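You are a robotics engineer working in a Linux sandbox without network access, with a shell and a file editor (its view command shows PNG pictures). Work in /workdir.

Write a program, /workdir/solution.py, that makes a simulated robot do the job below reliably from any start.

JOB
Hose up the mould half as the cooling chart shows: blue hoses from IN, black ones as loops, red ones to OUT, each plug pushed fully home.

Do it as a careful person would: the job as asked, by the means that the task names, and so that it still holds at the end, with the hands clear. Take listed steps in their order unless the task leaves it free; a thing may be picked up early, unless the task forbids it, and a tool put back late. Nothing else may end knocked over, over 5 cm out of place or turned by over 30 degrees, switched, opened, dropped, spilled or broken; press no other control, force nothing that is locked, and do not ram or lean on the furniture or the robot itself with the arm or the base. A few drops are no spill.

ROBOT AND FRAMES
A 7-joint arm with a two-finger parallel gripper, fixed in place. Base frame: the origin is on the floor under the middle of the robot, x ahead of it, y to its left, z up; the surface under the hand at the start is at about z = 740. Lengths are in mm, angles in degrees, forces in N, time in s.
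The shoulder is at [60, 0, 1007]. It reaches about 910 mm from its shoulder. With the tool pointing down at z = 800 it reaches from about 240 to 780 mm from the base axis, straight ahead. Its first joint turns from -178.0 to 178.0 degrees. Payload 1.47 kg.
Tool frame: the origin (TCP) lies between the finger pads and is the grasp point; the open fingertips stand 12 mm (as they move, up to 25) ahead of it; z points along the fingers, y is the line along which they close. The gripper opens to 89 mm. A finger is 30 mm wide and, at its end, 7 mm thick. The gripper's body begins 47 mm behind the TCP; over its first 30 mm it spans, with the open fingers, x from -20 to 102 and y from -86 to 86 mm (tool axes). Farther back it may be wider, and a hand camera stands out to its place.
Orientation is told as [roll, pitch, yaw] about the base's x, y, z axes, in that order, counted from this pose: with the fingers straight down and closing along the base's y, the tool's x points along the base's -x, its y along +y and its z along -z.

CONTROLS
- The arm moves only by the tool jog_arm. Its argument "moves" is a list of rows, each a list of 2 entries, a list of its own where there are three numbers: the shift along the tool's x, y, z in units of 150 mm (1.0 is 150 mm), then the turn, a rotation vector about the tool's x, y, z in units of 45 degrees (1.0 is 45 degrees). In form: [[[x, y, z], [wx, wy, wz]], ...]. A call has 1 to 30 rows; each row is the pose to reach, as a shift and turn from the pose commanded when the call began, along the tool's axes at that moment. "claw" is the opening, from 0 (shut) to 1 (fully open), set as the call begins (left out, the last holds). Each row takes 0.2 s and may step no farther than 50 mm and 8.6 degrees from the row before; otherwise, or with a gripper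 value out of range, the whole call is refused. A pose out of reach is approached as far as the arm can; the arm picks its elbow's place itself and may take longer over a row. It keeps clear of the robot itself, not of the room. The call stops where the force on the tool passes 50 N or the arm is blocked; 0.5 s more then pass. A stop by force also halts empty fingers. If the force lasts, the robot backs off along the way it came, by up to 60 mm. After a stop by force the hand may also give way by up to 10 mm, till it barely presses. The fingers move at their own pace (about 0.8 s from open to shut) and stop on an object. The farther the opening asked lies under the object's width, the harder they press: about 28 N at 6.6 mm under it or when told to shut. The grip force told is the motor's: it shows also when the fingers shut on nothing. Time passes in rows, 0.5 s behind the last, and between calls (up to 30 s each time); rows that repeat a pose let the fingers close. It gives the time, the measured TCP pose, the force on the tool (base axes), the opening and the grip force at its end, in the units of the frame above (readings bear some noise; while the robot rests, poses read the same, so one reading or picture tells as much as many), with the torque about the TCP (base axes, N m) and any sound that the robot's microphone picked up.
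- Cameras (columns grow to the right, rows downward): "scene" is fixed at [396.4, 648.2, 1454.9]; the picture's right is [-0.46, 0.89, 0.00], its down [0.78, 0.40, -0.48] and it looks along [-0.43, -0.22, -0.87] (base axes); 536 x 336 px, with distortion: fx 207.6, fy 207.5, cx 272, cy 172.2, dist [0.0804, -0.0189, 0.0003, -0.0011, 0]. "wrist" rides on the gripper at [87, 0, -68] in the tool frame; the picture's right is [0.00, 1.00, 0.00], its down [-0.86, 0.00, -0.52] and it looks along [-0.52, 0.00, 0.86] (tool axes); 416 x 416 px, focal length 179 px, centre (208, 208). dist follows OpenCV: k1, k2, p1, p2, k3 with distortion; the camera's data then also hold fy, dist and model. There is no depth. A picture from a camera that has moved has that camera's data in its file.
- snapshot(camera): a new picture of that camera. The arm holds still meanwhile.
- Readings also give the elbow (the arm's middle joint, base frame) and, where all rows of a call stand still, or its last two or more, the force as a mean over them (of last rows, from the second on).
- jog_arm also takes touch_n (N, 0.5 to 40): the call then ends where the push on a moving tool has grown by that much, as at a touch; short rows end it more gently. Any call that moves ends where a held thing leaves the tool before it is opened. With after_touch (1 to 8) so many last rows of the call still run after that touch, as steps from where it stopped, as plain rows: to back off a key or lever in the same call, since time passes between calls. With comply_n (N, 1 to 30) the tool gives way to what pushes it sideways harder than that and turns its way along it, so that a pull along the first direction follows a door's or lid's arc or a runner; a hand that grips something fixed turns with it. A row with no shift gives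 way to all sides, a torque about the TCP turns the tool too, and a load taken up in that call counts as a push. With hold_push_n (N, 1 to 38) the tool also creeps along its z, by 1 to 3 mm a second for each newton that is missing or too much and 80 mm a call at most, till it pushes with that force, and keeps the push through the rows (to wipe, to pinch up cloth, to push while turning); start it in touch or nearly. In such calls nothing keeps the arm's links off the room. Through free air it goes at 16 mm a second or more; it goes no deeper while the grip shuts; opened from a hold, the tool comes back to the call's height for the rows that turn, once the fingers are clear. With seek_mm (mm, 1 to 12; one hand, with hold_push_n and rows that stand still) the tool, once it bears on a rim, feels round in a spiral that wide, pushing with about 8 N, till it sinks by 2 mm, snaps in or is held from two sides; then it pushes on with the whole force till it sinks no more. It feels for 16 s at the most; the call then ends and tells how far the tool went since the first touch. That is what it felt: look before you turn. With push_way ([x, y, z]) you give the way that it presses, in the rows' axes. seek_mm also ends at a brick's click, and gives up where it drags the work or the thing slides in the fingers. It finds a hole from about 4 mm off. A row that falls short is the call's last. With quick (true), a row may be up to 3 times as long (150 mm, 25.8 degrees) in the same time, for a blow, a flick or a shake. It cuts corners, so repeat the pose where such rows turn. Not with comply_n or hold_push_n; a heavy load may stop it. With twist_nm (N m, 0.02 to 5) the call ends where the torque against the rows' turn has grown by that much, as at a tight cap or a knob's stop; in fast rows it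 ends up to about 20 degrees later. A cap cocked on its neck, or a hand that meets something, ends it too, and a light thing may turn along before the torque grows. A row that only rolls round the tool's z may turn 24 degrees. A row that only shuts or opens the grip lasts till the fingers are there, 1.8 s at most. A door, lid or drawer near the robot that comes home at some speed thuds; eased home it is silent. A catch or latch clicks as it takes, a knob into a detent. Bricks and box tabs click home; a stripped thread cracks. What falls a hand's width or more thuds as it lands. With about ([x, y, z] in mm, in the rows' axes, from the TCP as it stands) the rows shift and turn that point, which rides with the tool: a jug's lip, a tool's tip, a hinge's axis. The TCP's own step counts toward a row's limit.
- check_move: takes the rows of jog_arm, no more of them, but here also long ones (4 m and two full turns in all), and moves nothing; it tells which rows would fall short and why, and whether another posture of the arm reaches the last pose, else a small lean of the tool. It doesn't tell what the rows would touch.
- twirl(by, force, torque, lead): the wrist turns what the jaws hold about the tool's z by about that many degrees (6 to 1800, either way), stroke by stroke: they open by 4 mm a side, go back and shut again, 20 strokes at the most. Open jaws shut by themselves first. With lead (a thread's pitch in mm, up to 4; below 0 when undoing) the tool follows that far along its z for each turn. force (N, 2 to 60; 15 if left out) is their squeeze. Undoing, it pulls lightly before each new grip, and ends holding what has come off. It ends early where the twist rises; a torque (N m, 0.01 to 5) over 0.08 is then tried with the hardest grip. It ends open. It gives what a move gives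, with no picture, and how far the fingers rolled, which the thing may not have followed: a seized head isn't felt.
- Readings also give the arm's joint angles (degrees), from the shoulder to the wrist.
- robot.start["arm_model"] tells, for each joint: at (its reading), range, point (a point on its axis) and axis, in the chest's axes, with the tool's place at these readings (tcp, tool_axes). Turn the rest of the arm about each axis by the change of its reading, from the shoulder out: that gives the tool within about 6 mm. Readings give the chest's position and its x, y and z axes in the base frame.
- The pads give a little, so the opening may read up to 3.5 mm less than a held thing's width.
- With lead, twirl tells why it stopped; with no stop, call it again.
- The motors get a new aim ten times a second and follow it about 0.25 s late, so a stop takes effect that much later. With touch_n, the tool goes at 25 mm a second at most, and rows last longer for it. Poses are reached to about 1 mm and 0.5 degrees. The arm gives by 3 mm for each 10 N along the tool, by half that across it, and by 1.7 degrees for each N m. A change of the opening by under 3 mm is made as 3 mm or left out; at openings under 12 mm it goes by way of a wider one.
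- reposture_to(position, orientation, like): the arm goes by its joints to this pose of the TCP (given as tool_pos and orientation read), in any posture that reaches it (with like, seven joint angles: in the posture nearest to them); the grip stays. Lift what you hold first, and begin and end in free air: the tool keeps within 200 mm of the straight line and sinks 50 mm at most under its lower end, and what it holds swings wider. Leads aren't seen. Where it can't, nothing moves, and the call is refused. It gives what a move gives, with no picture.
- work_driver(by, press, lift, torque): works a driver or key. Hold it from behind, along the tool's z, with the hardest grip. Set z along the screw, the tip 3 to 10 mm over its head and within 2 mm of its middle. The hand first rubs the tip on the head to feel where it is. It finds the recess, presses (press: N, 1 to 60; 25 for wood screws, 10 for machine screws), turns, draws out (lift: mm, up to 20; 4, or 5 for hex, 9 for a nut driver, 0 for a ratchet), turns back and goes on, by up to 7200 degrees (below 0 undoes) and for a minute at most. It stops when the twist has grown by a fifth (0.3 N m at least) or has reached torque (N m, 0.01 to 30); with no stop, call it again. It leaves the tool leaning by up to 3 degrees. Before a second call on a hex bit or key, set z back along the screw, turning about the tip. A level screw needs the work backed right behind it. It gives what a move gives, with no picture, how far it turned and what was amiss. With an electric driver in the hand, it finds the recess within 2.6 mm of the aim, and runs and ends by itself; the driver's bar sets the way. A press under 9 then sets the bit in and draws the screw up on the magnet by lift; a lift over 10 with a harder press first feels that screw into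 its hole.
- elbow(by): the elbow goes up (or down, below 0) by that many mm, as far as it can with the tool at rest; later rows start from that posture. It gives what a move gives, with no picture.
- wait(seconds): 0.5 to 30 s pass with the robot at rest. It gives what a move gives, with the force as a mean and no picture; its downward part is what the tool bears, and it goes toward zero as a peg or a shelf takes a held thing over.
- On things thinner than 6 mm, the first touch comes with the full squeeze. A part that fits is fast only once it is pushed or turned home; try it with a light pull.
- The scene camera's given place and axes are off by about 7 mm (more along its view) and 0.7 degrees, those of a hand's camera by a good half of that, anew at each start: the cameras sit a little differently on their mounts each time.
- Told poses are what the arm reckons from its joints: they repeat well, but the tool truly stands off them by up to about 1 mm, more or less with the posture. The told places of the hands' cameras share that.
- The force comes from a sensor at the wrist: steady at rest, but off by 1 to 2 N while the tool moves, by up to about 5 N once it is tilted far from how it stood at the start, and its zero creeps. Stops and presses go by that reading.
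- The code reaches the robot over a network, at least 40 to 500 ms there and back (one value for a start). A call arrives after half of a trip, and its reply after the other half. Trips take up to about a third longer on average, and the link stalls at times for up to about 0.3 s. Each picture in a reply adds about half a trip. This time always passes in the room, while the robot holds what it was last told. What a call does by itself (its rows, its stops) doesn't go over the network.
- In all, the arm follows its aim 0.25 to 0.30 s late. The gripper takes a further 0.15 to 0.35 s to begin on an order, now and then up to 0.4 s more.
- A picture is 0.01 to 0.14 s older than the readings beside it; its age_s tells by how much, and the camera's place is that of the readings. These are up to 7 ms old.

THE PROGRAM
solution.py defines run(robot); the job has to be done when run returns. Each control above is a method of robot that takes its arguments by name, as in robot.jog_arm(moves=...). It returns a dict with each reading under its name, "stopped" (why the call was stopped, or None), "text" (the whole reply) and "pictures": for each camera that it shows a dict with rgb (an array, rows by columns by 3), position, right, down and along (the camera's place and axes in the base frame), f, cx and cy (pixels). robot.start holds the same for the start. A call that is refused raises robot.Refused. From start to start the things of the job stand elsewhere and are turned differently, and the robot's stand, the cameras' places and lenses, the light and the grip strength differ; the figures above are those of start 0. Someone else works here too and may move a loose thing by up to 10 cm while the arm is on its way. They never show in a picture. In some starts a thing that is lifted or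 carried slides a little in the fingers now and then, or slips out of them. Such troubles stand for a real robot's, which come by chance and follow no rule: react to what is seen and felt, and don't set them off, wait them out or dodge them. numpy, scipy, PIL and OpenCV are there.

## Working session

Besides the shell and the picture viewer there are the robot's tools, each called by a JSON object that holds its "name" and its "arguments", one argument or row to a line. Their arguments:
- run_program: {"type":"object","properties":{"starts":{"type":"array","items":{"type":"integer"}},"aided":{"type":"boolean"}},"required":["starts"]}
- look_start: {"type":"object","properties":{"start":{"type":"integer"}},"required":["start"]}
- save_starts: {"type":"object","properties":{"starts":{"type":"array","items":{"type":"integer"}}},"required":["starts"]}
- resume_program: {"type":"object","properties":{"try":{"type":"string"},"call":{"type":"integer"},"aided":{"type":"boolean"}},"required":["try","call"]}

Start 0 reads:
clock: 0.0
tool_pos: [308.9, 390.2, 1046.1]
orientation: [0.0, 0.0, 0.1]
wrist_force: [0.0, 0.0, 0.0]
ft_torque: [0.0, 0.0, 0.0]
width: 88.8
grip_force: 0.0
joint angles: [57.0, -3.2, 0.5, 107.5, 0.0, 75.7, -122.6]
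elbow: [78.9, 30.1, 1301.9]
chest position: [0.3, -0.1, 1007.0]
chest axes: [[1.0, 0.0, 0.0], [0.0, 1.0, 0.0], [0.0, 0.0, 1.0]]
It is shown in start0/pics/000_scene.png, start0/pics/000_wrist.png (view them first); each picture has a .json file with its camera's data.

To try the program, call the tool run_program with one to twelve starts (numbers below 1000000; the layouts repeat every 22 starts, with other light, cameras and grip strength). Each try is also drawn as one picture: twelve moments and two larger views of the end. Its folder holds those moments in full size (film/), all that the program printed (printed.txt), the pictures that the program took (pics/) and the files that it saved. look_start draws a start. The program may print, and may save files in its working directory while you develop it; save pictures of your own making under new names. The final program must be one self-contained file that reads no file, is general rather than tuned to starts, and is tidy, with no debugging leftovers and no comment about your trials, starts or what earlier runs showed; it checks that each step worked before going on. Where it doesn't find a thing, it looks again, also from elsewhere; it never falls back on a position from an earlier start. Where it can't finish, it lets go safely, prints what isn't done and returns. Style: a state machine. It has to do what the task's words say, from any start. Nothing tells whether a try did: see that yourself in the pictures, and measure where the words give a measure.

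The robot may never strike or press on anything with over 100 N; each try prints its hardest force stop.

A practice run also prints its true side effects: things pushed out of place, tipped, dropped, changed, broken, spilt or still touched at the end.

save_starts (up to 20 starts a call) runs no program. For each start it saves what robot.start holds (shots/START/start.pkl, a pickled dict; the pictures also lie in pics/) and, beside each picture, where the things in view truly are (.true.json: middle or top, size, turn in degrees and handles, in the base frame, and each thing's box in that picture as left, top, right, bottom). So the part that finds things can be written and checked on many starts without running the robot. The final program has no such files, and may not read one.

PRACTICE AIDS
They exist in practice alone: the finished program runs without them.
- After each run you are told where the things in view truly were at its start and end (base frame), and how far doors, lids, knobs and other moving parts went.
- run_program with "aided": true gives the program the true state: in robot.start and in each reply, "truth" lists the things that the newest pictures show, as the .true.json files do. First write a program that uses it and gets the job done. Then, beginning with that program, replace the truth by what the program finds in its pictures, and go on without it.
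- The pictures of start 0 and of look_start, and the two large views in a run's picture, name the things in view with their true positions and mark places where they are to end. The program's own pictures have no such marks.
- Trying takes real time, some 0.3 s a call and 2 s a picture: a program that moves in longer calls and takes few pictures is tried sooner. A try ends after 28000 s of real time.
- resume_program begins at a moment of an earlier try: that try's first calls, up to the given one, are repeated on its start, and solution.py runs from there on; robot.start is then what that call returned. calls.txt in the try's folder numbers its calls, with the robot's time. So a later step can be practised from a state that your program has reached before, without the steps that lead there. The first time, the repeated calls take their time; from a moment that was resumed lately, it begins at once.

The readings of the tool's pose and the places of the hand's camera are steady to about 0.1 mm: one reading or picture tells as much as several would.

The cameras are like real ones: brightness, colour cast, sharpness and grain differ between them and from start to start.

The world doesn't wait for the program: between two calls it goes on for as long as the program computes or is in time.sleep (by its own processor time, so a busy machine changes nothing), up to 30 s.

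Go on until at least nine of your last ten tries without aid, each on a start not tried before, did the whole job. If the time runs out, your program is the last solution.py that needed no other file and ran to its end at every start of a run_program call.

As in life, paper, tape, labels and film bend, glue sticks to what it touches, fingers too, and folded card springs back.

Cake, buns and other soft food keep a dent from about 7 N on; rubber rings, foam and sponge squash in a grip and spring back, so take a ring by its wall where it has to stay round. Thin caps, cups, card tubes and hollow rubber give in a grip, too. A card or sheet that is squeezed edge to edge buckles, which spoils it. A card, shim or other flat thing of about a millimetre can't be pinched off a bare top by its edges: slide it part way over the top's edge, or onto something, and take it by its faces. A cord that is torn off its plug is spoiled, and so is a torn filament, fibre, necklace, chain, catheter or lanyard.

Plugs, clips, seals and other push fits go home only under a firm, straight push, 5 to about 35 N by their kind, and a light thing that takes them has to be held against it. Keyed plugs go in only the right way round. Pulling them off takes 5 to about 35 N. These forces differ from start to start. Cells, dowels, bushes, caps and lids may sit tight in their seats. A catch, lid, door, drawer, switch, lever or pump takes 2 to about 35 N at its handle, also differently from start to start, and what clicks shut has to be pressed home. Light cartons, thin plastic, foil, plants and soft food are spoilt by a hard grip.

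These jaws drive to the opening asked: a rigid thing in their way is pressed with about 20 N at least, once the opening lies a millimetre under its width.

```bash
cd /workdir; ls -laR . | head -50; cat start0/pics/*.json; nproc; python3 -c "import cv2, scipy, numpy; print(cv2.__version__, scipy.__version__, numpy.__version__)"; pip list 2>/dev/null
```

```text
.:
total 16
drwxr-xr-x  4 agent agent 4096 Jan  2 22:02 .
drwxr-xr-x 22 root  root  4096 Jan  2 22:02 ..
drwxr-xr-x  2 agent agent 4096 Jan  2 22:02 pics
drwxr-xr-x  3 agent agent 4096 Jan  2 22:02 start0

./pics:
total 8
drwxr-xr-x 2 agent agent 4096 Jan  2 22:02 .
drwxr-xr-x 4 agent agent 4096 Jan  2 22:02 ..

./start0:
total 12
drwxr-xr-x 3 agent agent 4096 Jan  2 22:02 .
drwxr-xr-x 4 agent agent 4096 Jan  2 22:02 ..
drwxr-xr-x 2 agent agent 4096 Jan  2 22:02 pics

./start0/pics:
total 520
drwxr-xr-x 2 agent agent   4096 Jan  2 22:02 .
drwxr-xr-x 3 agent agent   4096 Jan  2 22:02 ..
-rw-r--r-- 1 agent agent    275 Jan  1  1970 000_scene.json
-rw-r--r-- 1 agent agent 277514 Jan  1  1970 000_scene.png
-rw-r--r-- 1 agent agent    193 Jan  1  1970 000_wrist.json
-rw-r--r-- 1 agent agent 235158 Jan  1  1970 000_wrist.png
{"position": [396.4, 648.2, 1454.9], "right": [-0.4574, 0.8892, 0.0], "down": [0.7779, 0.4001, -0.4846], "along": [-0.4309, -0.2217, -0.8747], "f": 207.6, "cx": 272.0, "cy": 172.2, "fy": 207.5, "dist": [0.0804, -0.0189, 0.0003, -0.0011, 0], "model": "radial", "age_s": 0.039}{"position": [222.4, 388.3, 1113.5], "right": [0.0001, 1.0, -0.002], "down": [0.8559, 0.0009, 0.5173], "along": [0.5173, -0.0018, -0.8559], "f": 178.8, "cx": 208.0, "cy": 208.0, "age_s": 0.018}2
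4.12.0 1.16.1 2.3.5
```

View /workdir/start0/pics/000_scene.png

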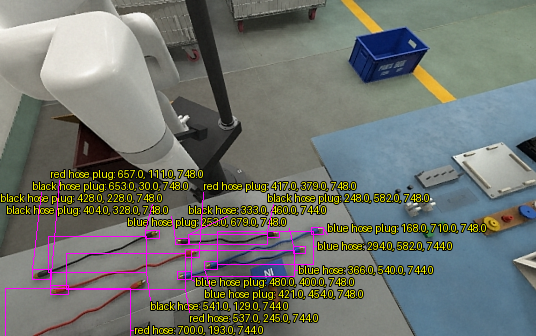

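View /workdir/start0/pics/000_wrist.png

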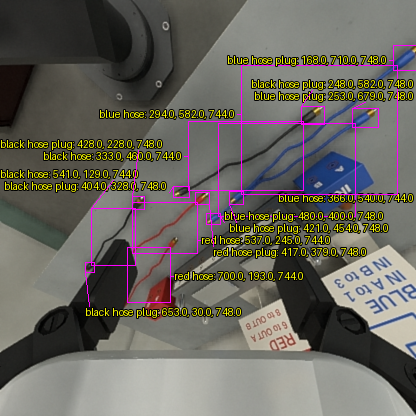

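{"name": "save_starts", "arguments": {
  "starts": [0,1,2,3,4,5,6,7,8,9,10,11]
}}

```text
shots/0: start.pkl, pics/000_scene.true.json, pics/000_wrist.true.json
shots/1: start.pkl, pics/000_scene.true.json, pics/000_wrist.true.json
shots/2: start.pkl, pics/000_scene.true.json, pics/000_wrist.true.json
shots/3: start.pkl, pics/000_scene.true.json, pics/000_wrist.true.json
shots/4: start.pkl, pics/000_scene.true.json, pics/000_wrist.true.json
shots/5: start.pkl, pics/000_scene.true.json, pics/000_wrist.true.json
shots/6: start.pkl, pics/000_scene.true.json, pics/000_wrist.true.json
shots/7: start.pkl, pics/000_scene.true.json, pics/000_wrist.true.json
shots/8: start.pkl, pics/000_scene.true.json, pics/000_wrist.true.json
shots/9: start.pkl, pics/000_scene.true.json, pics/000_wrist.true.json
shots/10: start.pkl, pics/000_scene.true.json, pics/000_wrist.true.json
shots/11: start.pkl, pics/000_scene.true.json, pics/000_wrist.true.json
```

{"name": "look_start", "arguments": {
  "start": 1
}}

```text
clock: 0.0
tool_pos: [39.6, 412.4, 1087.1]
orientation: [0.0, 0.0, 0.0]
wrist_force: [0.0, 0.0, 0.0]
ft_torque: [0.0, 0.0, 0.0]
width: 88.8
grip_force: 0.1
joint angles: [92.6, -12.7, 0.2, 110.6, 0.0, 82.1, -87.2]
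elbow: [60.0, -12.9, 1304.2]
chest position: [0.1, 0.1, 1007.1]
chest axes: [[1.0, 0.0, 0.0], [0.0, 1.0, 0.0], [0.0, 0.0, 1.0]]
pictures: runs/002_start1/pics/000_scene.png, runs/002_start1/pics/000_wrist.png
```

```bash
cd /workdir; ls -R shots/0; cat shots/0/pics/000_wrist.true.json; echo; cat shots/0/pics/000_scene.true.json; echo; python3 -c "
import pickle
d=pickle.load(open('shots/0/start.pkl','rb'))
for k,v in d.items():
    if k=='pictures':
        for c,p in v.items(): print(c,{a:(b if a!='rgb' else b.shape) for a,b in p.items()})
    else: print(k,':',v)
"
```

```text
shots/0:
pics
start.pkl

shots/0/pics:
000_scene.json
000_scene.png
000_scene.true.json
000_wrist.json
000_wrist.png
000_wrist.true.json
{"time_s": 0.0, "things": [{"name": "blue hose", "centre": [366.0, 540.0, 744.0], "corners": [[467.0, 416.0, 748.0], [467.0, 416.0, 748.0], [266.0, 664.0, 748.0], [266.0, 664.0, 748.0]], "top_z": 748.0, "box": [218, 123, 355, 216]}, {"name": "blue hose plug", "centre": [253.0, 679.0, 748.0], "size": [17.0, 17.0, 40.0], "yaw": 36.0, "tilt": 90, "foot_top_z": [740.0, 757.0], "box": [352, 108, 378, 127]}, {"name": "blue hose plug", "centre": [480.0, 400.0, 748.0], "size": [17.0, 17.0, 40.0], "yaw": 21.0, "tilt": 90, "foot_top_z": [740.0, 757.0], "box": [206, 213, 220, 224]}, {"name": "blue hose", "centre": [294.0, 582.0, 744.0], "corners": [[181.0, 696.0, 748.0], [407.0, 468.0, 748.0], [407.0, 468.0, 748.0], [181.0, 696.0, 748.0]], "top_z": 748.0, "box": [241, 65, 397, 194]}, {"name": "blue hose plug", "centre": [168.0, 710.0, 748.0], "size": [17.0, 17.0, 40.0], "yaw": 43.0, "tilt": 90, "foot_top_z": [740.0, 757.0], "box": [393, 45, 416, 70]}, {"name": "blue hose plug", "centre": [421.0, 454.0, 748.0], "size": [17.0, 17.0, 40.0], "yaw": -134.0, "tilt": 90, "foot_top_z":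 [740.0, 757.0], "box": [229, 191, 243, 204]}, {"name": "black hose", "centre": [333.0, 460.0, 744.0], "corners": [[396.0, 346.0, 748.0], [396.0, 346.0, 748.0], [261.0, 567.0, 748.0], [261.0, 567.0, 748.0]], "top_z": 748.0, "box": [188, 121, 303, 190]}, {"name": "black hose plug", "centre": [248.0, 582.0, 748.0], "size": [17.0, 17.0, 40.0], "yaw": -135.0, "tilt": 90, "foot_top_z": [740.0, 757.0], "box": [301, 106, 324, 124]}, {"name": "black hose plug", "centre": [404.0, 328.0, 748.0], "size": [17.0, 17.0, 40.0], "yaw": 24.0, "tilt": 90, "foot_top_z": [740.0, 757.0], "box": [173, 186, 189, 197]}, {"name": "black hose", "centre": [541.0, 129.0, 744.0], "corners": [[443.0, 215.0, 748.0], [638.0, 43.0, 748.0], [638.0, 43.0, 748.0], [443.0, 215.0, 748.0]], "top_z": 748.0, "box": [91, 208, 135, 265]}, {"name": "black hose plug", "centre": [428.0, 228.0, 748.0], "size": [17.0, 17.0, 40.0], "yaw": 47.0, "tilt": 90, "foot_top_z": [740.0, 757.0], "box": [132, 196, 144, 209]}, {"name": "black hose plug", "centre": [653.0, 30.0, 748.0], "size": [17.0, 17.0, 40.0], "yaw": -126.0, "tilt": 90, "foot_top_z": [740.0, 757.0], "box": [85, 262, 94, 272]}, {"name": "red hose", "centre": [537.0, 245.0, 744.0], "corners": [[644.0, 126.0, 748.0], [644.0, 126.0, 748.0], [430.0, 364.0, 748.0], [430.0, 364.0, 748.0]], "top_z": 748.0, "box": [132, 202, 197, 253]}, {"name": "red hose plug", "centre": [417.0, 379.0, 748.0], "size": [17.0, 17.0, 40.0], "yaw": 39.0, "tilt": 90, "foot_top_z": [740.0, 757.0], "box": [195, 192, 209, 204]}, {"name": "red hose plug", "centre": [657.0, 111.0, 748.0], "size": [17.0, 17.0, 40.0], "yaw": 37.0, "tilt": 90, "foot_top_z": [740.0, 757.0]}, {"name": "red hose", "centre": [700.0, 193.0, 744.0], "corners": [[569.0, 286.0, 748.0], [831.0, 101.0, 748.0], [831.0, 101.0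, 748.0], [569.0, 286.0, 748.0]], "top_z": 748.0, "box": [127, 247, 170, 302]}]}
{"time_s": 0.0, "things": [{"name": "blue hose", "centre": [366.0, 540.0, 744.0], "corners": [[467.0, 416.0, 748.0], [467.0, 416.0, 748.0], [266.0, 664.0, 748.0], [266.0, 664.0, 748.0]], "top_z": 748.0, "box": [191, 250, 294, 276]}, {"name": "blue hose plug", "centre": [253.0, 679.0, 748.0], "size": [17.0, 17.0, 40.0], "yaw": 36.0, "tilt": 90, "foot_top_z": [740.0, 757.0], "box": [293, 246, 305, 253]}, {"name": "blue hose plug", "centre": [480.0, 400.0, 748.0], "size": [17.0, 17.0, 40.0], "yaw": 21.0, "tilt": 90, "foot_top_z": [740.0, 757.0], "box": [177, 271, 191, 279]}, {"name": "blue hose", "centre": [294.0, 582.0, 744.0], "corners": [[181.0, 696.0, 748.0], [407.0, 468.0, 748.0], [407.0, 468.0, 748.0], [181.0, 696.0, 748.0]], "top_z": 748.0, "box": [217, 231, 313, 264]}, {"name": "blue hose plug", "centre": [168.0, 710.0, 748.0], "size": [17.0, 17.0, 40.0], "yaw": 43.0, "tilt": 90, "foot_top_z": [740.0, 757.0], "box": [311, 227, 323, 234]}, {"name": "blue hose plug", "centre": [421.0, 454.0, 748.0], "size": [17.0, 17.0, 40.0], "yaw": -134.0, "tilt": 90, "foot_top_z": [740.0, 757.0], "box": [204, 261, 217, 269]}, {"name": "black hose", "centre": [333.0, 460.0, 744.0], "corners": [[396.0, 346.0, 748.0], [396.0, 346.0, 748.0], [261.0, 567.0, 748.0], [261.0, 567.0, 748.0]], "top_z": 748.0, "box": [188, 234, 267, 244]}, {"name": "black hose plug", "centre": [248.0, 582.0, 748.0], "size": [17.0, 17.0, 40.0], "yaw": -135.0, "tilt": 90, "foot_top_z": [740.0, 757.0], "box": [267, 231, 279, 237]}, {"name": "black hose plug", "centre": [404.0, 328.0, 748.0], "size": [17.0, 17.0, 40.0], "yaw": 24.0, "tilt": 90, "foot_top_z": [740.0, 757.0], "box": [175, 238, 189, 244]}, {"name": "black hose", "centre":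 [541.0, 129.0, 744.0], "corners": [[443.0, 215.0, 748.0], [638.0, 43.0, 748.0], [638.0, 43.0, 748.0], [443.0, 215.0, 748.0]], "top_z": 748.0, "box": [48, 236, 146, 272]}, {"name": "black hose plug", "centre": [428.0, 228.0, 748.0], "size": [17.0, 17.0, 40.0], "yaw": 47.0, "tilt": 90, "foot_top_z": [740.0, 757.0], "box": [145, 230, 159, 238]}, {"name": "black hose plug", "centre": [653.0, 30.0, 748.0], "size": [17.0, 17.0, 40.0], "yaw": -126.0, "tilt": 90, "foot_top_z": [740.0, 757.0], "box": [32, 269, 50, 279]}, {"name": "red hose", "centre": [537.0, 245.0, 744.0], "corners": [[644.0, 126.0, 748.0], [644.0, 126.0, 748.0], [430.0, 364.0, 748.0], [430.0, 364.0, 748.0]], "top_z": 748.0, "box": [66, 253, 185, 289]}, {"name": "red hose plug", "centre": [417.0, 379.0, 748.0], "size": [17.0, 17.0, 40.0], "yaw": 39.0, "tilt": 90, "foot_top_z": [740.0, 757.0], "box": [185, 249, 199, 257]}, {"name": "red hose plug", "centre": [657.0, 111.0, 748.0], "size": [17.0, 17.0, 40.0], "yaw": 37.0, "tilt": 90, "foot_top_z": [740.0, 757.0], "box": [50, 285, 68, 294]}, {"name": "red hose", "centre": [700.0, 193.0, 744.0], "corners": [[569.0, 286.0, 748.0], [831.0, 101.0, 748.0], [831.0, 101.0, 748.0], [569.0, 286.0, 748.0]], "top_z": 748.0, "box": [5, 288, 130, 353]}]}
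stopped : None
text : clock: 0.0
tool_pos: [308.9, 390.2, 1046.1]
orientation: [0.0, 0.0, 0.1]
wrist_force: [0.0, 0.0, 0.0]
ft_torque: [0.0, 0.0, 0.0]
width: 88.8
grip_force: 0.0
joint angles: [57.0, -3.2, 0.5, 107.5, 0.0, 75.7, -122.6]
elbow: [78.9, 30.1, 1301.9]
chest position: [0.3, -0.1, 1007.0]
chest axes: [[1.0, 0.0, 0.0], [0.0, 1.0, 0.0], [0.0, 0.0, 1.0]]
clock : 0.0
tool_pos : [308.9, 390.2, 1046.1]
orientation : [0.0, 0.0, 0.1]
wrist_force : [0.0, 0.0, 0.0]
ft_torque : [0.0, 0.0, 0.0]
width : 88.8
grip_force : 0.0
joint angles : [57.0, -3.2, 0.5, 107.5, 0.0, 75.7, -122.6]
elbow : [78.9, 30.1, 1301.9]
chest position : [0.3, -0.1, 1007.0]
chest axes : [[1.0, 0.0, 0.0], [0.0, 1.0, 0.0], [0.0, 0.0, 1.0]]
scene {'position': array([ 396.4,  648.2, 1454.9]), 'right': array([-0.4574,  0.8892,  0.    ]), 'down': array([ 0.7779,  0.4001, -0.4846]), 'along': array([-0.4309, -0.2217, -0.8747]), 'f': 207.6, 'cx': 272.0, 'cy': 172.2, 'fy': 207.5, 'dist': array([ 0.0804, -0.0189,  0.0003, -0.0011,  0.    ]), 'model': 'radial', 'age_s': 0.039, 'rgb': (336, 536, 3)}
wrist {'position': array([ 222.4,  388.3, 1113.5]), 'right': array([ 1.e-04,  1.e+00, -2.e-03]), 'down': array([0.8559, 0.0009, 0.5173]), 'along': array([ 0.5173, -0.0018, -0.8559]), 'f': 178.8, 'cx': 208.0, 'cy': 208.0, 'age_s': 0.018, 'rgb': (416, 416, 3)}
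arm_model : {'at': [57.0, -3.22, 0.49, 107.54, 0.0, 75.71, -122.57], 'range': [[-175.0, 175.0], [-116.0, 118.0], [-175.0, 175.0], [-3.0, 181.0], [-175.0, 175.0], [-95.0, 178.0], [-175.0, 175.0]], 'point': [[60.0, 0.0, 0.0], [60.0, 0.0, 0.0], [51.0, -13.8, 292.5], [79.2, 30.4, 295.5], [267.9, 326.4, 285.8], [267.9, 326.4, 285.8], [308.8, 390.4, 188.8]], 'axis': [[0.0, 0.0, 1.0], [-0.8387, 0.5447, 0.0], [-0.0306, -0.047, 0.9984], [-0.8432, 0.5375, -0.0005], [0.5209, 0.817, -0.2474], [-0.8432, 0.5376, -0.0004], [0.0001, -0.0007, -1.0]], 'slides': [False, False, False, False, False, False, False], 'tcp': [308.8, 390.3, 39.0], 'tool_axes': [[-1.0, -0.0009, 0.0], [-0.0009, 1.0, -0.0007], [0.0001, -0.0007, -1.0]]}
```

View /workdir/runs/002_start1/pics/000_wrist.png

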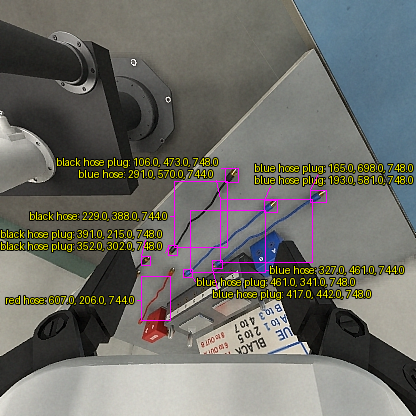

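View /workdir/runs/002_start1/pics/000_scene.png

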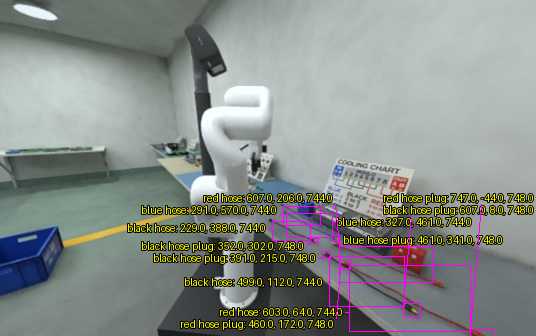

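```bash
cd /workdir; mkdir -p dev; cat > dev/mont.py <<'E'
import cv2,sys,numpy as np
def mont(files,cols,out,scale=1):
    ims=[cv2.imread(f) if isinstance(f,str) else f for f in files]
    h=max(i.shape[0] for i in ims);w=max(i.shape[1] for i in ims)
    rows=(len(ims)+cols-1)//cols
    M=np.zeros((rows*h,cols*w,3),np.uint8)
    for k,i in enumerate(ims): M[k//cols*h:k//cols*h+i.shape[0],k%cols*w:k%cols*w+i.shape[1]]=i
    if scale!=1: M=cv2.resize(M,None,fx=scale,fy=scale,interpolation=cv2.INTER_CUBIC)
    cv2.imwrite(out,M)
if __name__=='__main__':
    mont(sys.argv[4:],int(sys.argv[2]),sys.argv[1],float(sys.argv[3]))
E
python3 dev/mont.py dev/w.png 4 1 $(for i in $(seq 0 11); do echo shots/$i/pics/000_wrist.png; done)
python3 dev/mont.py dev/s.png 3 1 $(for i in $(seq 0 11); do echo shots/$i/pics/000_scene.png; done)
```

```text
(no output)
```

{"name": "save_starts", "arguments": {
  "starts": [12,13,14,15,16,17,18,19,20,21]
}}

```text
shots/12: start.pkl, pics/000_scene.true.json, pics/000_wrist.true.json
shots/13: start.pkl, pics/000_scene.true.json, pics/000_wrist.true.json
shots/14: start.pkl, pics/000_scene.true.json, pics/000_wrist.true.json
shots/15: start.pkl, pics/000_scene.true.json, pics/000_wrist.true.json
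shots/16: start.pkl, pics/000_scene.true.json, pics/000_wrist.true.json
shots/17: start.pkl, pics/000_scene.true.json, pics/000_wrist.true.json
shots/18: start.pkl, pics/000_scene.true.json, pics/000_wrist.true.json
shots/19: start.pkl, pics/000_scene.true.json, pics/000_wrist.true.json
shots/20: start.pkl, pics/000_scene.true.json, pics/000_wrist.true.json
shots/21: start.pkl, pics/000_scene.true.json, pics/000_wrist.true.json
```

View /workdir/dev/w.png

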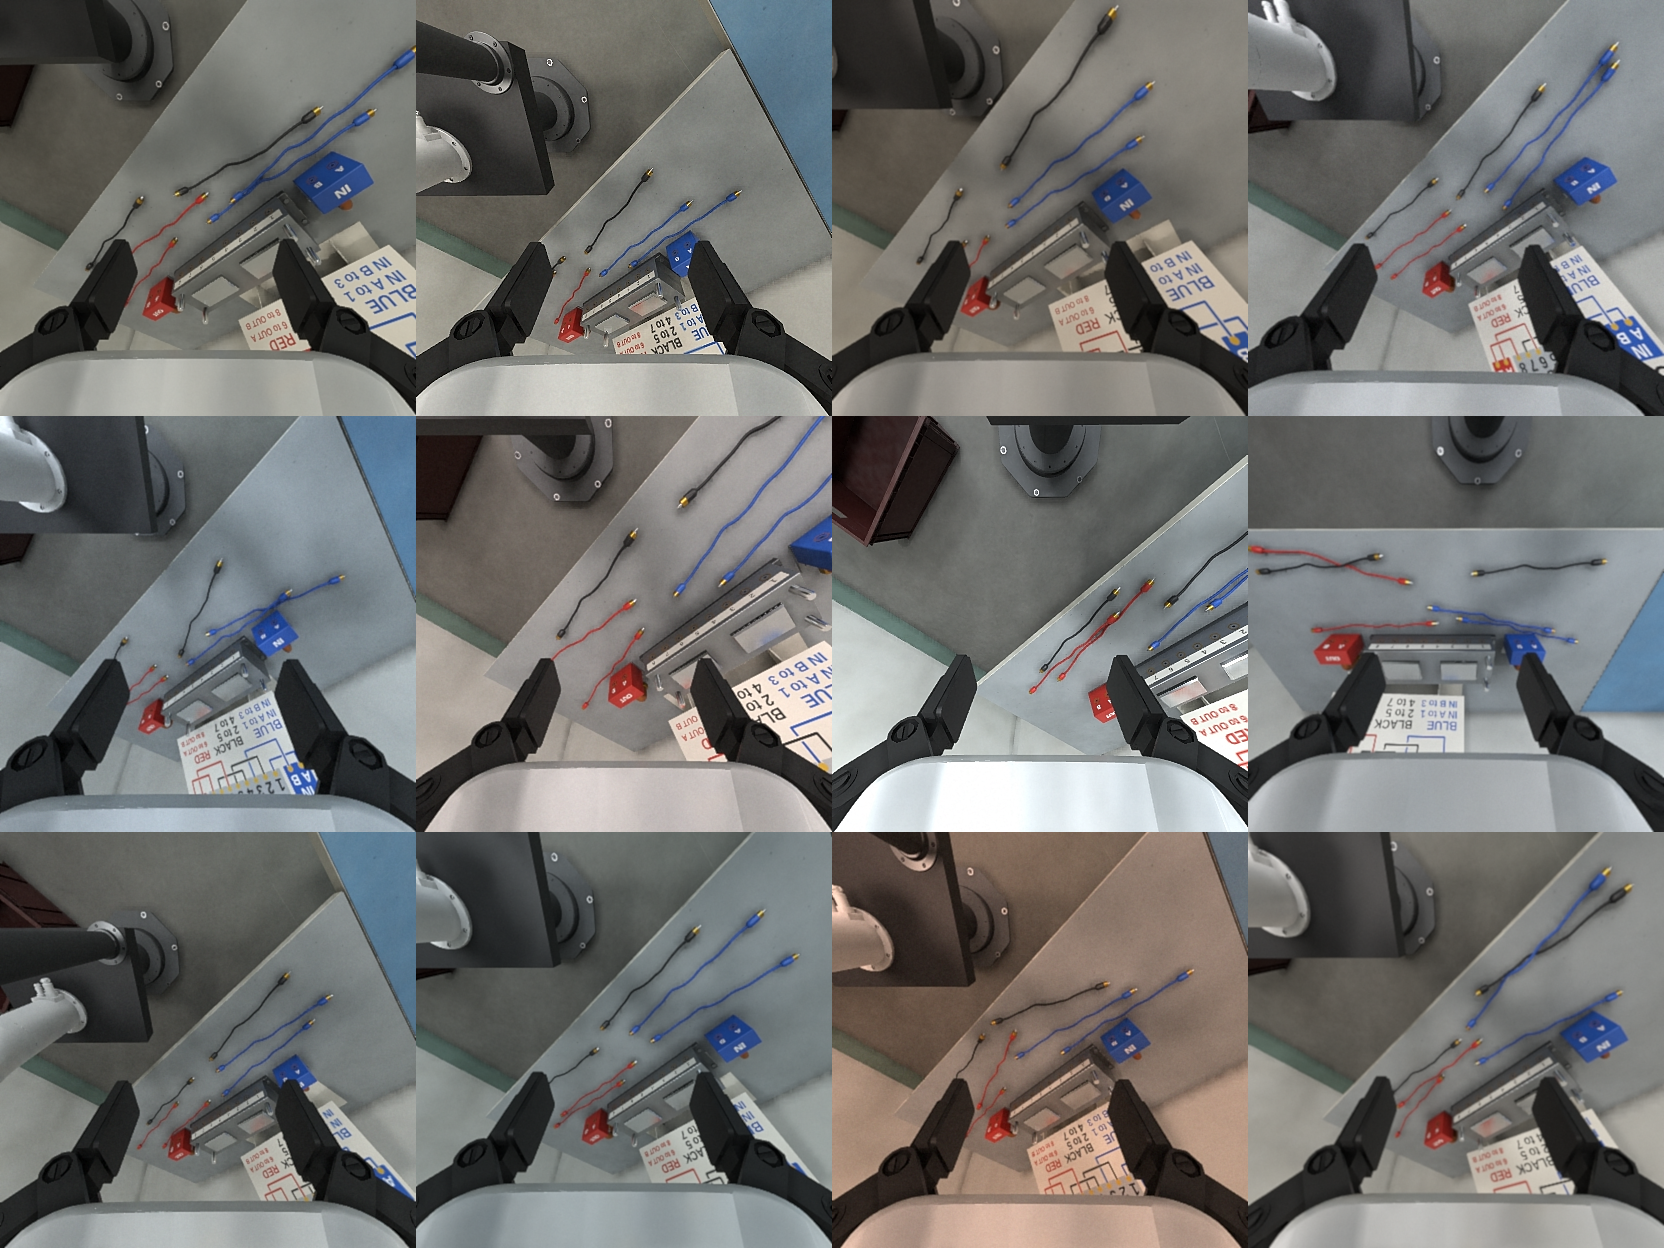

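View /workdir/dev/s.png

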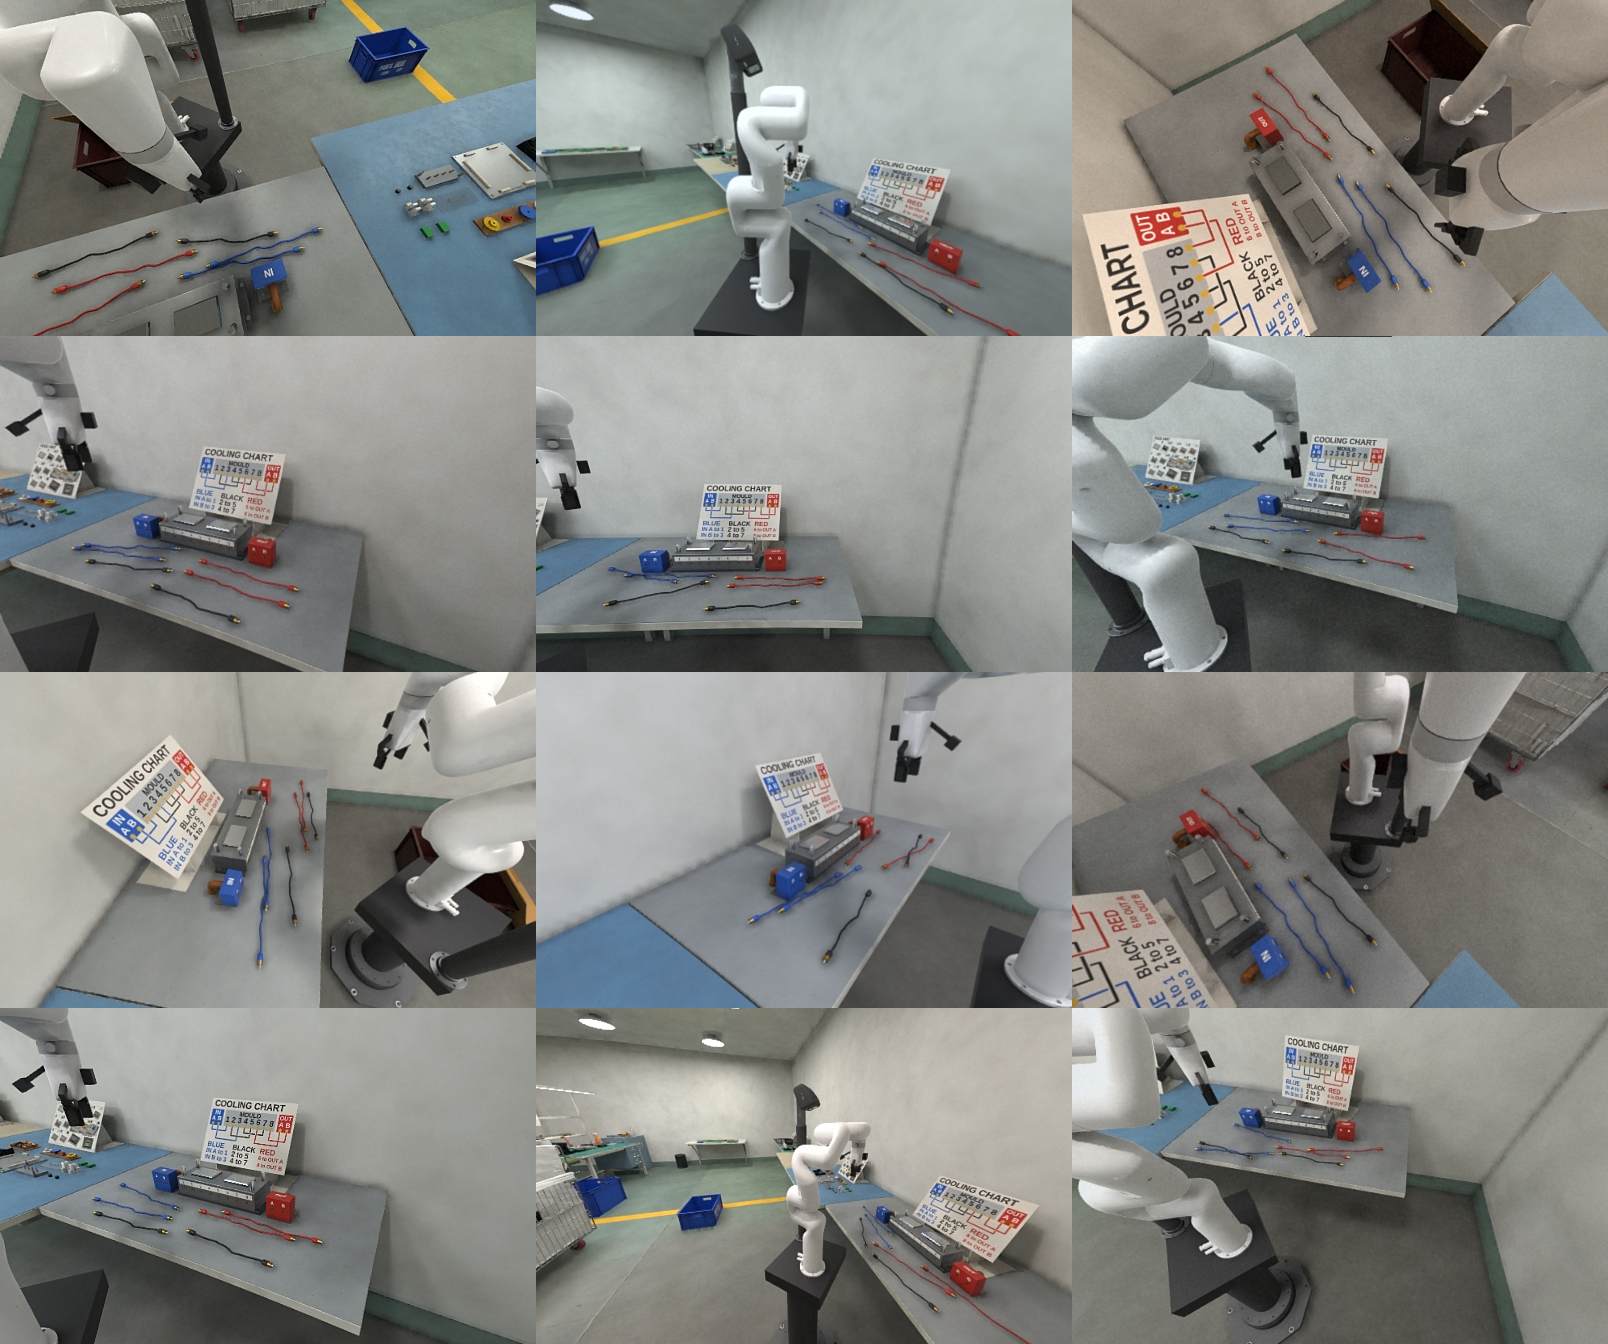

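```bash
cd /workdir; python3 dev/mont.py dev/w.png 4 1 $(for i in $(seq 12 21); do echo shots/$i/pics/000_wrist.png; done)
python3 dev/mont.py dev/s.png 3 1 $(for i in $(seq 12 21); do echo shots/$i/pics/000_scene.png; done)
python3 - <<'E'
import pickle,json,numpy as np
names=set()
for i in range(22):
    d=pickle.load(open(f'shots/{i}/start.pkl','rb'))
    w=d['pictures']['wrist'];s=d['pictures']['scene']
    print(i,d['tool_pos'],d['orientation'],d['joint angles'],d['chest position'],'w f',w['f'],w['rgb'].shape,np.round(w['position']-d['tool_pos'],1),w['along'],w.get('dist'),'s',s['f'],s['rgb'].shape)
    for c in('wrist','scene'):
        for t in json.load(open(f'shots/{i}/pics/000_{c}.true.json'))['things']: names.add(t['name'])
print(names)
E
```

```text
0 [308.9, 390.2, 1046.1] [0.0, 0.0, 0.1] [57.0, -3.2, 0.5, 107.5, 0.0, 75.7, -122.6] [0.3, -0.1, 1007.0] w f 178.8 (416, 416, 3) [-86.5  -1.9  67.4] [ 0.5173 -0.0018 -0.8559] None s 207.6 (336, 536, 3)
1 [39.6, 412.4, 1087.1] [0.0, 0.0, 0.0] [92.6, -12.7, 0.2, 110.6, 0.0, 82.1, -87.2] [0.1, 0.1, 1007.1] w f 178.8 (416, 416, 3) [-86.2  -2.1  67.6] [ 5.175e-01 -5.000e-04 -8.558e-01] None s 176.5 (336, 536, 3)
2 [230.5, 412.9, 1077.4] [0.0, -0.1, 0.0] [66.6, -6.3, 1.0, 105.7, 0.0, 80.6, -112.5] [-0.0, 0.1, 1007.0] w f 178.8 (416, 416, 3) [-86.5  -2.1  67.4] [ 5.178e-01 -7.000e-04 -8.555e-01] None s 210.7 (336, 536, 3)
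3 [205.3, 310.1, 1142.7] [0.0, 0.0, 0.0] [63.5, -24.2, 1.0, 111.5, 0.4, 92.7, -115.6] [-0.0, 0.3, 1007.1] w f 178.8 (416, 416, 3) [-86.2  -2.3  67.3] [ 5.168e-01  3.000e-04 -8.562e-01] None s 254.5 (336, 536, 3)
4 [210.3, 338.2, 1128.9] [-0.1, 0.0, 0.0] [65.5, -19.5, 0.5, 109.9, 0.1, 89.7, -114.0] [-0.1, -0.2, 1007.0] w f 178.8 (416, 416, 3) [-86.2  -1.8  67.7] [ 0.5162 -0.0017 -0.8565] None s 226.6 (336, 536, 3)
5 [382.7, 276.5, 1068.7] [0.0, 0.1, 0.0] [41.3, -10.5, -0.6, 111.4, -0.1, 79.1, -139.3] [-0.1, 0.1, 1007.1] w f 178.8 (416, 416, 3) [-86.3  -1.7  67.6] [ 0.5163 -0.0024 -0.8565] None s 234.1 (336, 536, 3)
6 [395.0, -36.7, 1078.5] [0.0, 0.0, 0.1] [-87.0, -55.9, 47.4, 121.2, 38.3, 100.9, 132.8] [0.1, -0.0, 1006.9] w f 178.8 (416, 416, 3) [-86.4  -1.9  67.3] [ 0.5173 -0.0014 -0.8559] None s 217.8 (336, 536, 3)
7 [446.8, -112.6, 1130.0] [0.0, 0.0, 0.0] [-45.0, -14.8, 23.9, 104.1, 6.0, 89.5, 158.2] [-0.1, 0.2, 1007.0] w f 178.8 (416, 416, 3) [-86.2  -2.1  67.5] [ 5.184e-01  5.000e-04 -8.552e-01] None s 272.0 (336, 536, 3)
8 [-36.1, 398.8, 1140.6] [0.0, 0.1, -0.1] [103.1, -11.6, 0.3, 100.7, 0.1, 90.8, -76.4] [0.1, -0.1, 1007.0] w f 178.8 (416, 416, 3) [-86.2  -1.9  67.8] [ 0.5161 -0.0009 -0.8565] None s 207.0 (336, 536, 3)
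9 [175.9, 382.1, 1122.4] [0.0, 0.1, 0.0] [72.5, -14.3, 0.5, 106.4, 0.2, 88.0, -107.0] [0.1, -0.1, 1007.0] w f 178.8 (416, 416, 3) [-86.2  -2.   67.8] [ 5.162e-01  1.000e-04 -8.565e-01] None s 270.7 (336, 536, 3)
10 [130.0, 402.5, 1136.6] [0.0, 0.0, 0.0] [77.8, -12.0, 2.0, 101.7, 0.4, 90.3, -100.2] [0.1, 0.1, 1007.0] w f 178.8 (416, 416, 3) [-86.4  -1.9  67.7] [ 0.5145  0.0018 -0.8575] None s 181.6 (336, 536, 3)
11 [201.0, 345.2, 1093.4] [-0.2, -0.1, -0.1] [67.5, -20.1, 0.3, 116.3, 0.0, 83.9, -112.1] [0.1, -0.1, 1006.9] w f 178.8 (416, 416, 3) [-86.6  -1.6  67.3] [ 0.5189 -0.0039 -0.8548] None s 210.5 (336, 536, 3)
12 [34.3, 361.9, 1097.6] [0.0, 0.0, -0.1] [94.1, -22.0, 0.0, 117.2, 0.0, 84.8, -85.9] [-0.0, -0.0, 1007.2] w f 178.8 (416, 416, 3) [-86.4  -2.2  67.7] [ 0.5168 -0.0015 -0.8561] None s 205.1 (336, 536, 3)
13 [78.6, 354.1, 1049.6] [0.0, 0.0, 0.0] [86.8, -24.3, 0.2, 126.9, 0.0, 77.3, -93.1] [0.1, -0.0, 1007.0] w f 178.8 (416, 416, 3) [-86.6  -2.   67.4] [ 0.5183  0.0022 -0.8552] None s 213.7 (336, 536, 3)
14 [469.4, 83.9, 1052.2] [0.0, 0.0, 0.0] [90.8, -33.7, -61.5, 114.0, -29.3, 84.5, -143.0] [0.2, -0.1, 1007.0] w f 178.8 (416, 416, 3) [-86.9  -2.1  67.6] [ 5.175e-01  8.000e-04 -8.557e-01] None s 198.4 (336, 536, 3)
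15 [34.6, 437.2, 1050.7] [0.0, 0.0, 0.0] [93.2, -8.1, 0.1, 112.0, 0.0, 76.1, -86.7] [0.1, 0.1, 1006.9] w f 178.8 (416, 416, 3) [-86.1  -1.9  67.6] [ 5.169e-01 -8.000e-04 -8.560e-01] None s 182.1 (336, 536, 3)
16 [361.0, 151.3, 1063.5] [0.0, 0.0, 0.1] [65.8, -32.9, -29.3, 126.7, -15.6, 83.0, -137.5] [0.1, 0.0, 1006.9] w f 178.8 (416, 416, 3) [-86.1  -1.8  67.4] [ 5.169e-01 -5.000e-04 -8.560e-01] None s 205.5 (336, 536, 3)
17 [406.7, 282.5, 1135.6] [-0.1, 0.0, -0.1] [38.8, -4.5, 0.4, 94.3, 0.0, 90.3, -140.7] [-0.1, -0.2, 1006.9] w f 178.8 (416, 416, 3) [-86.7  -1.6  67.5] [ 0.5174 -0.0012 -0.8558] None s 176.5 (336, 536, 3)
18 [155.9, 475.8, 1061.4] [0.0, 0.0, 0.0] [77.5, 1.2, 1.1, 100.0, 0.0, 78.8, -101.3] [0.1, 0.2, 1007.1] w f 178.8 (416, 416, 3) [-86.7  -1.8  67.5] [ 5.17e-01 -1.00e-04 -8.56e-01] None s 198.2 (336, 536, 3)
19 [134.9, 468.6, 1122.1] [0.0, 0.0, 0.0] [80.6, 0.3, 0.3, 91.1, 0.0, 88.6, -99.1] [-0.1, 0.0, 1007.1] w f 178.8 (416, 416, 3) [-86.4  -2.4  67.4] [ 0.5173  0.0016 -0.8558] None s 176.5 (336, 536, 3)
20 [428.1, -156.1, 1140.5] [0.0, -0.1, 0.1] [-38.8, -14.0, 13.1, 102.7, 3.2, 90.9, 154.0] [0.2, 0.0, 1007.0] w f 178.8 (416, 416, 3) [-86.1  -2.1  67.1] [ 0.5196 -0.0012 -0.8545] None s 223.9 (336, 536, 3)
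21 [476.9, 29.4, 1074.6] [0.0, 0.0, 0.0] [83.6, -32.9, -60.5, 110.3, -28.3, 87.7, -151.1] [-0.0, -0.1, 1007.2] w f 178.8 (416, 416, 3) [-86.9  -1.9  67.3] [ 0.5179 -0.001  -0.8555] None s 253.6 (336, 536, 3)
{'black hose plug', 'blue hose plug', 'red hose', 'red hose plug', 'blue hose', 'black hose'}
```

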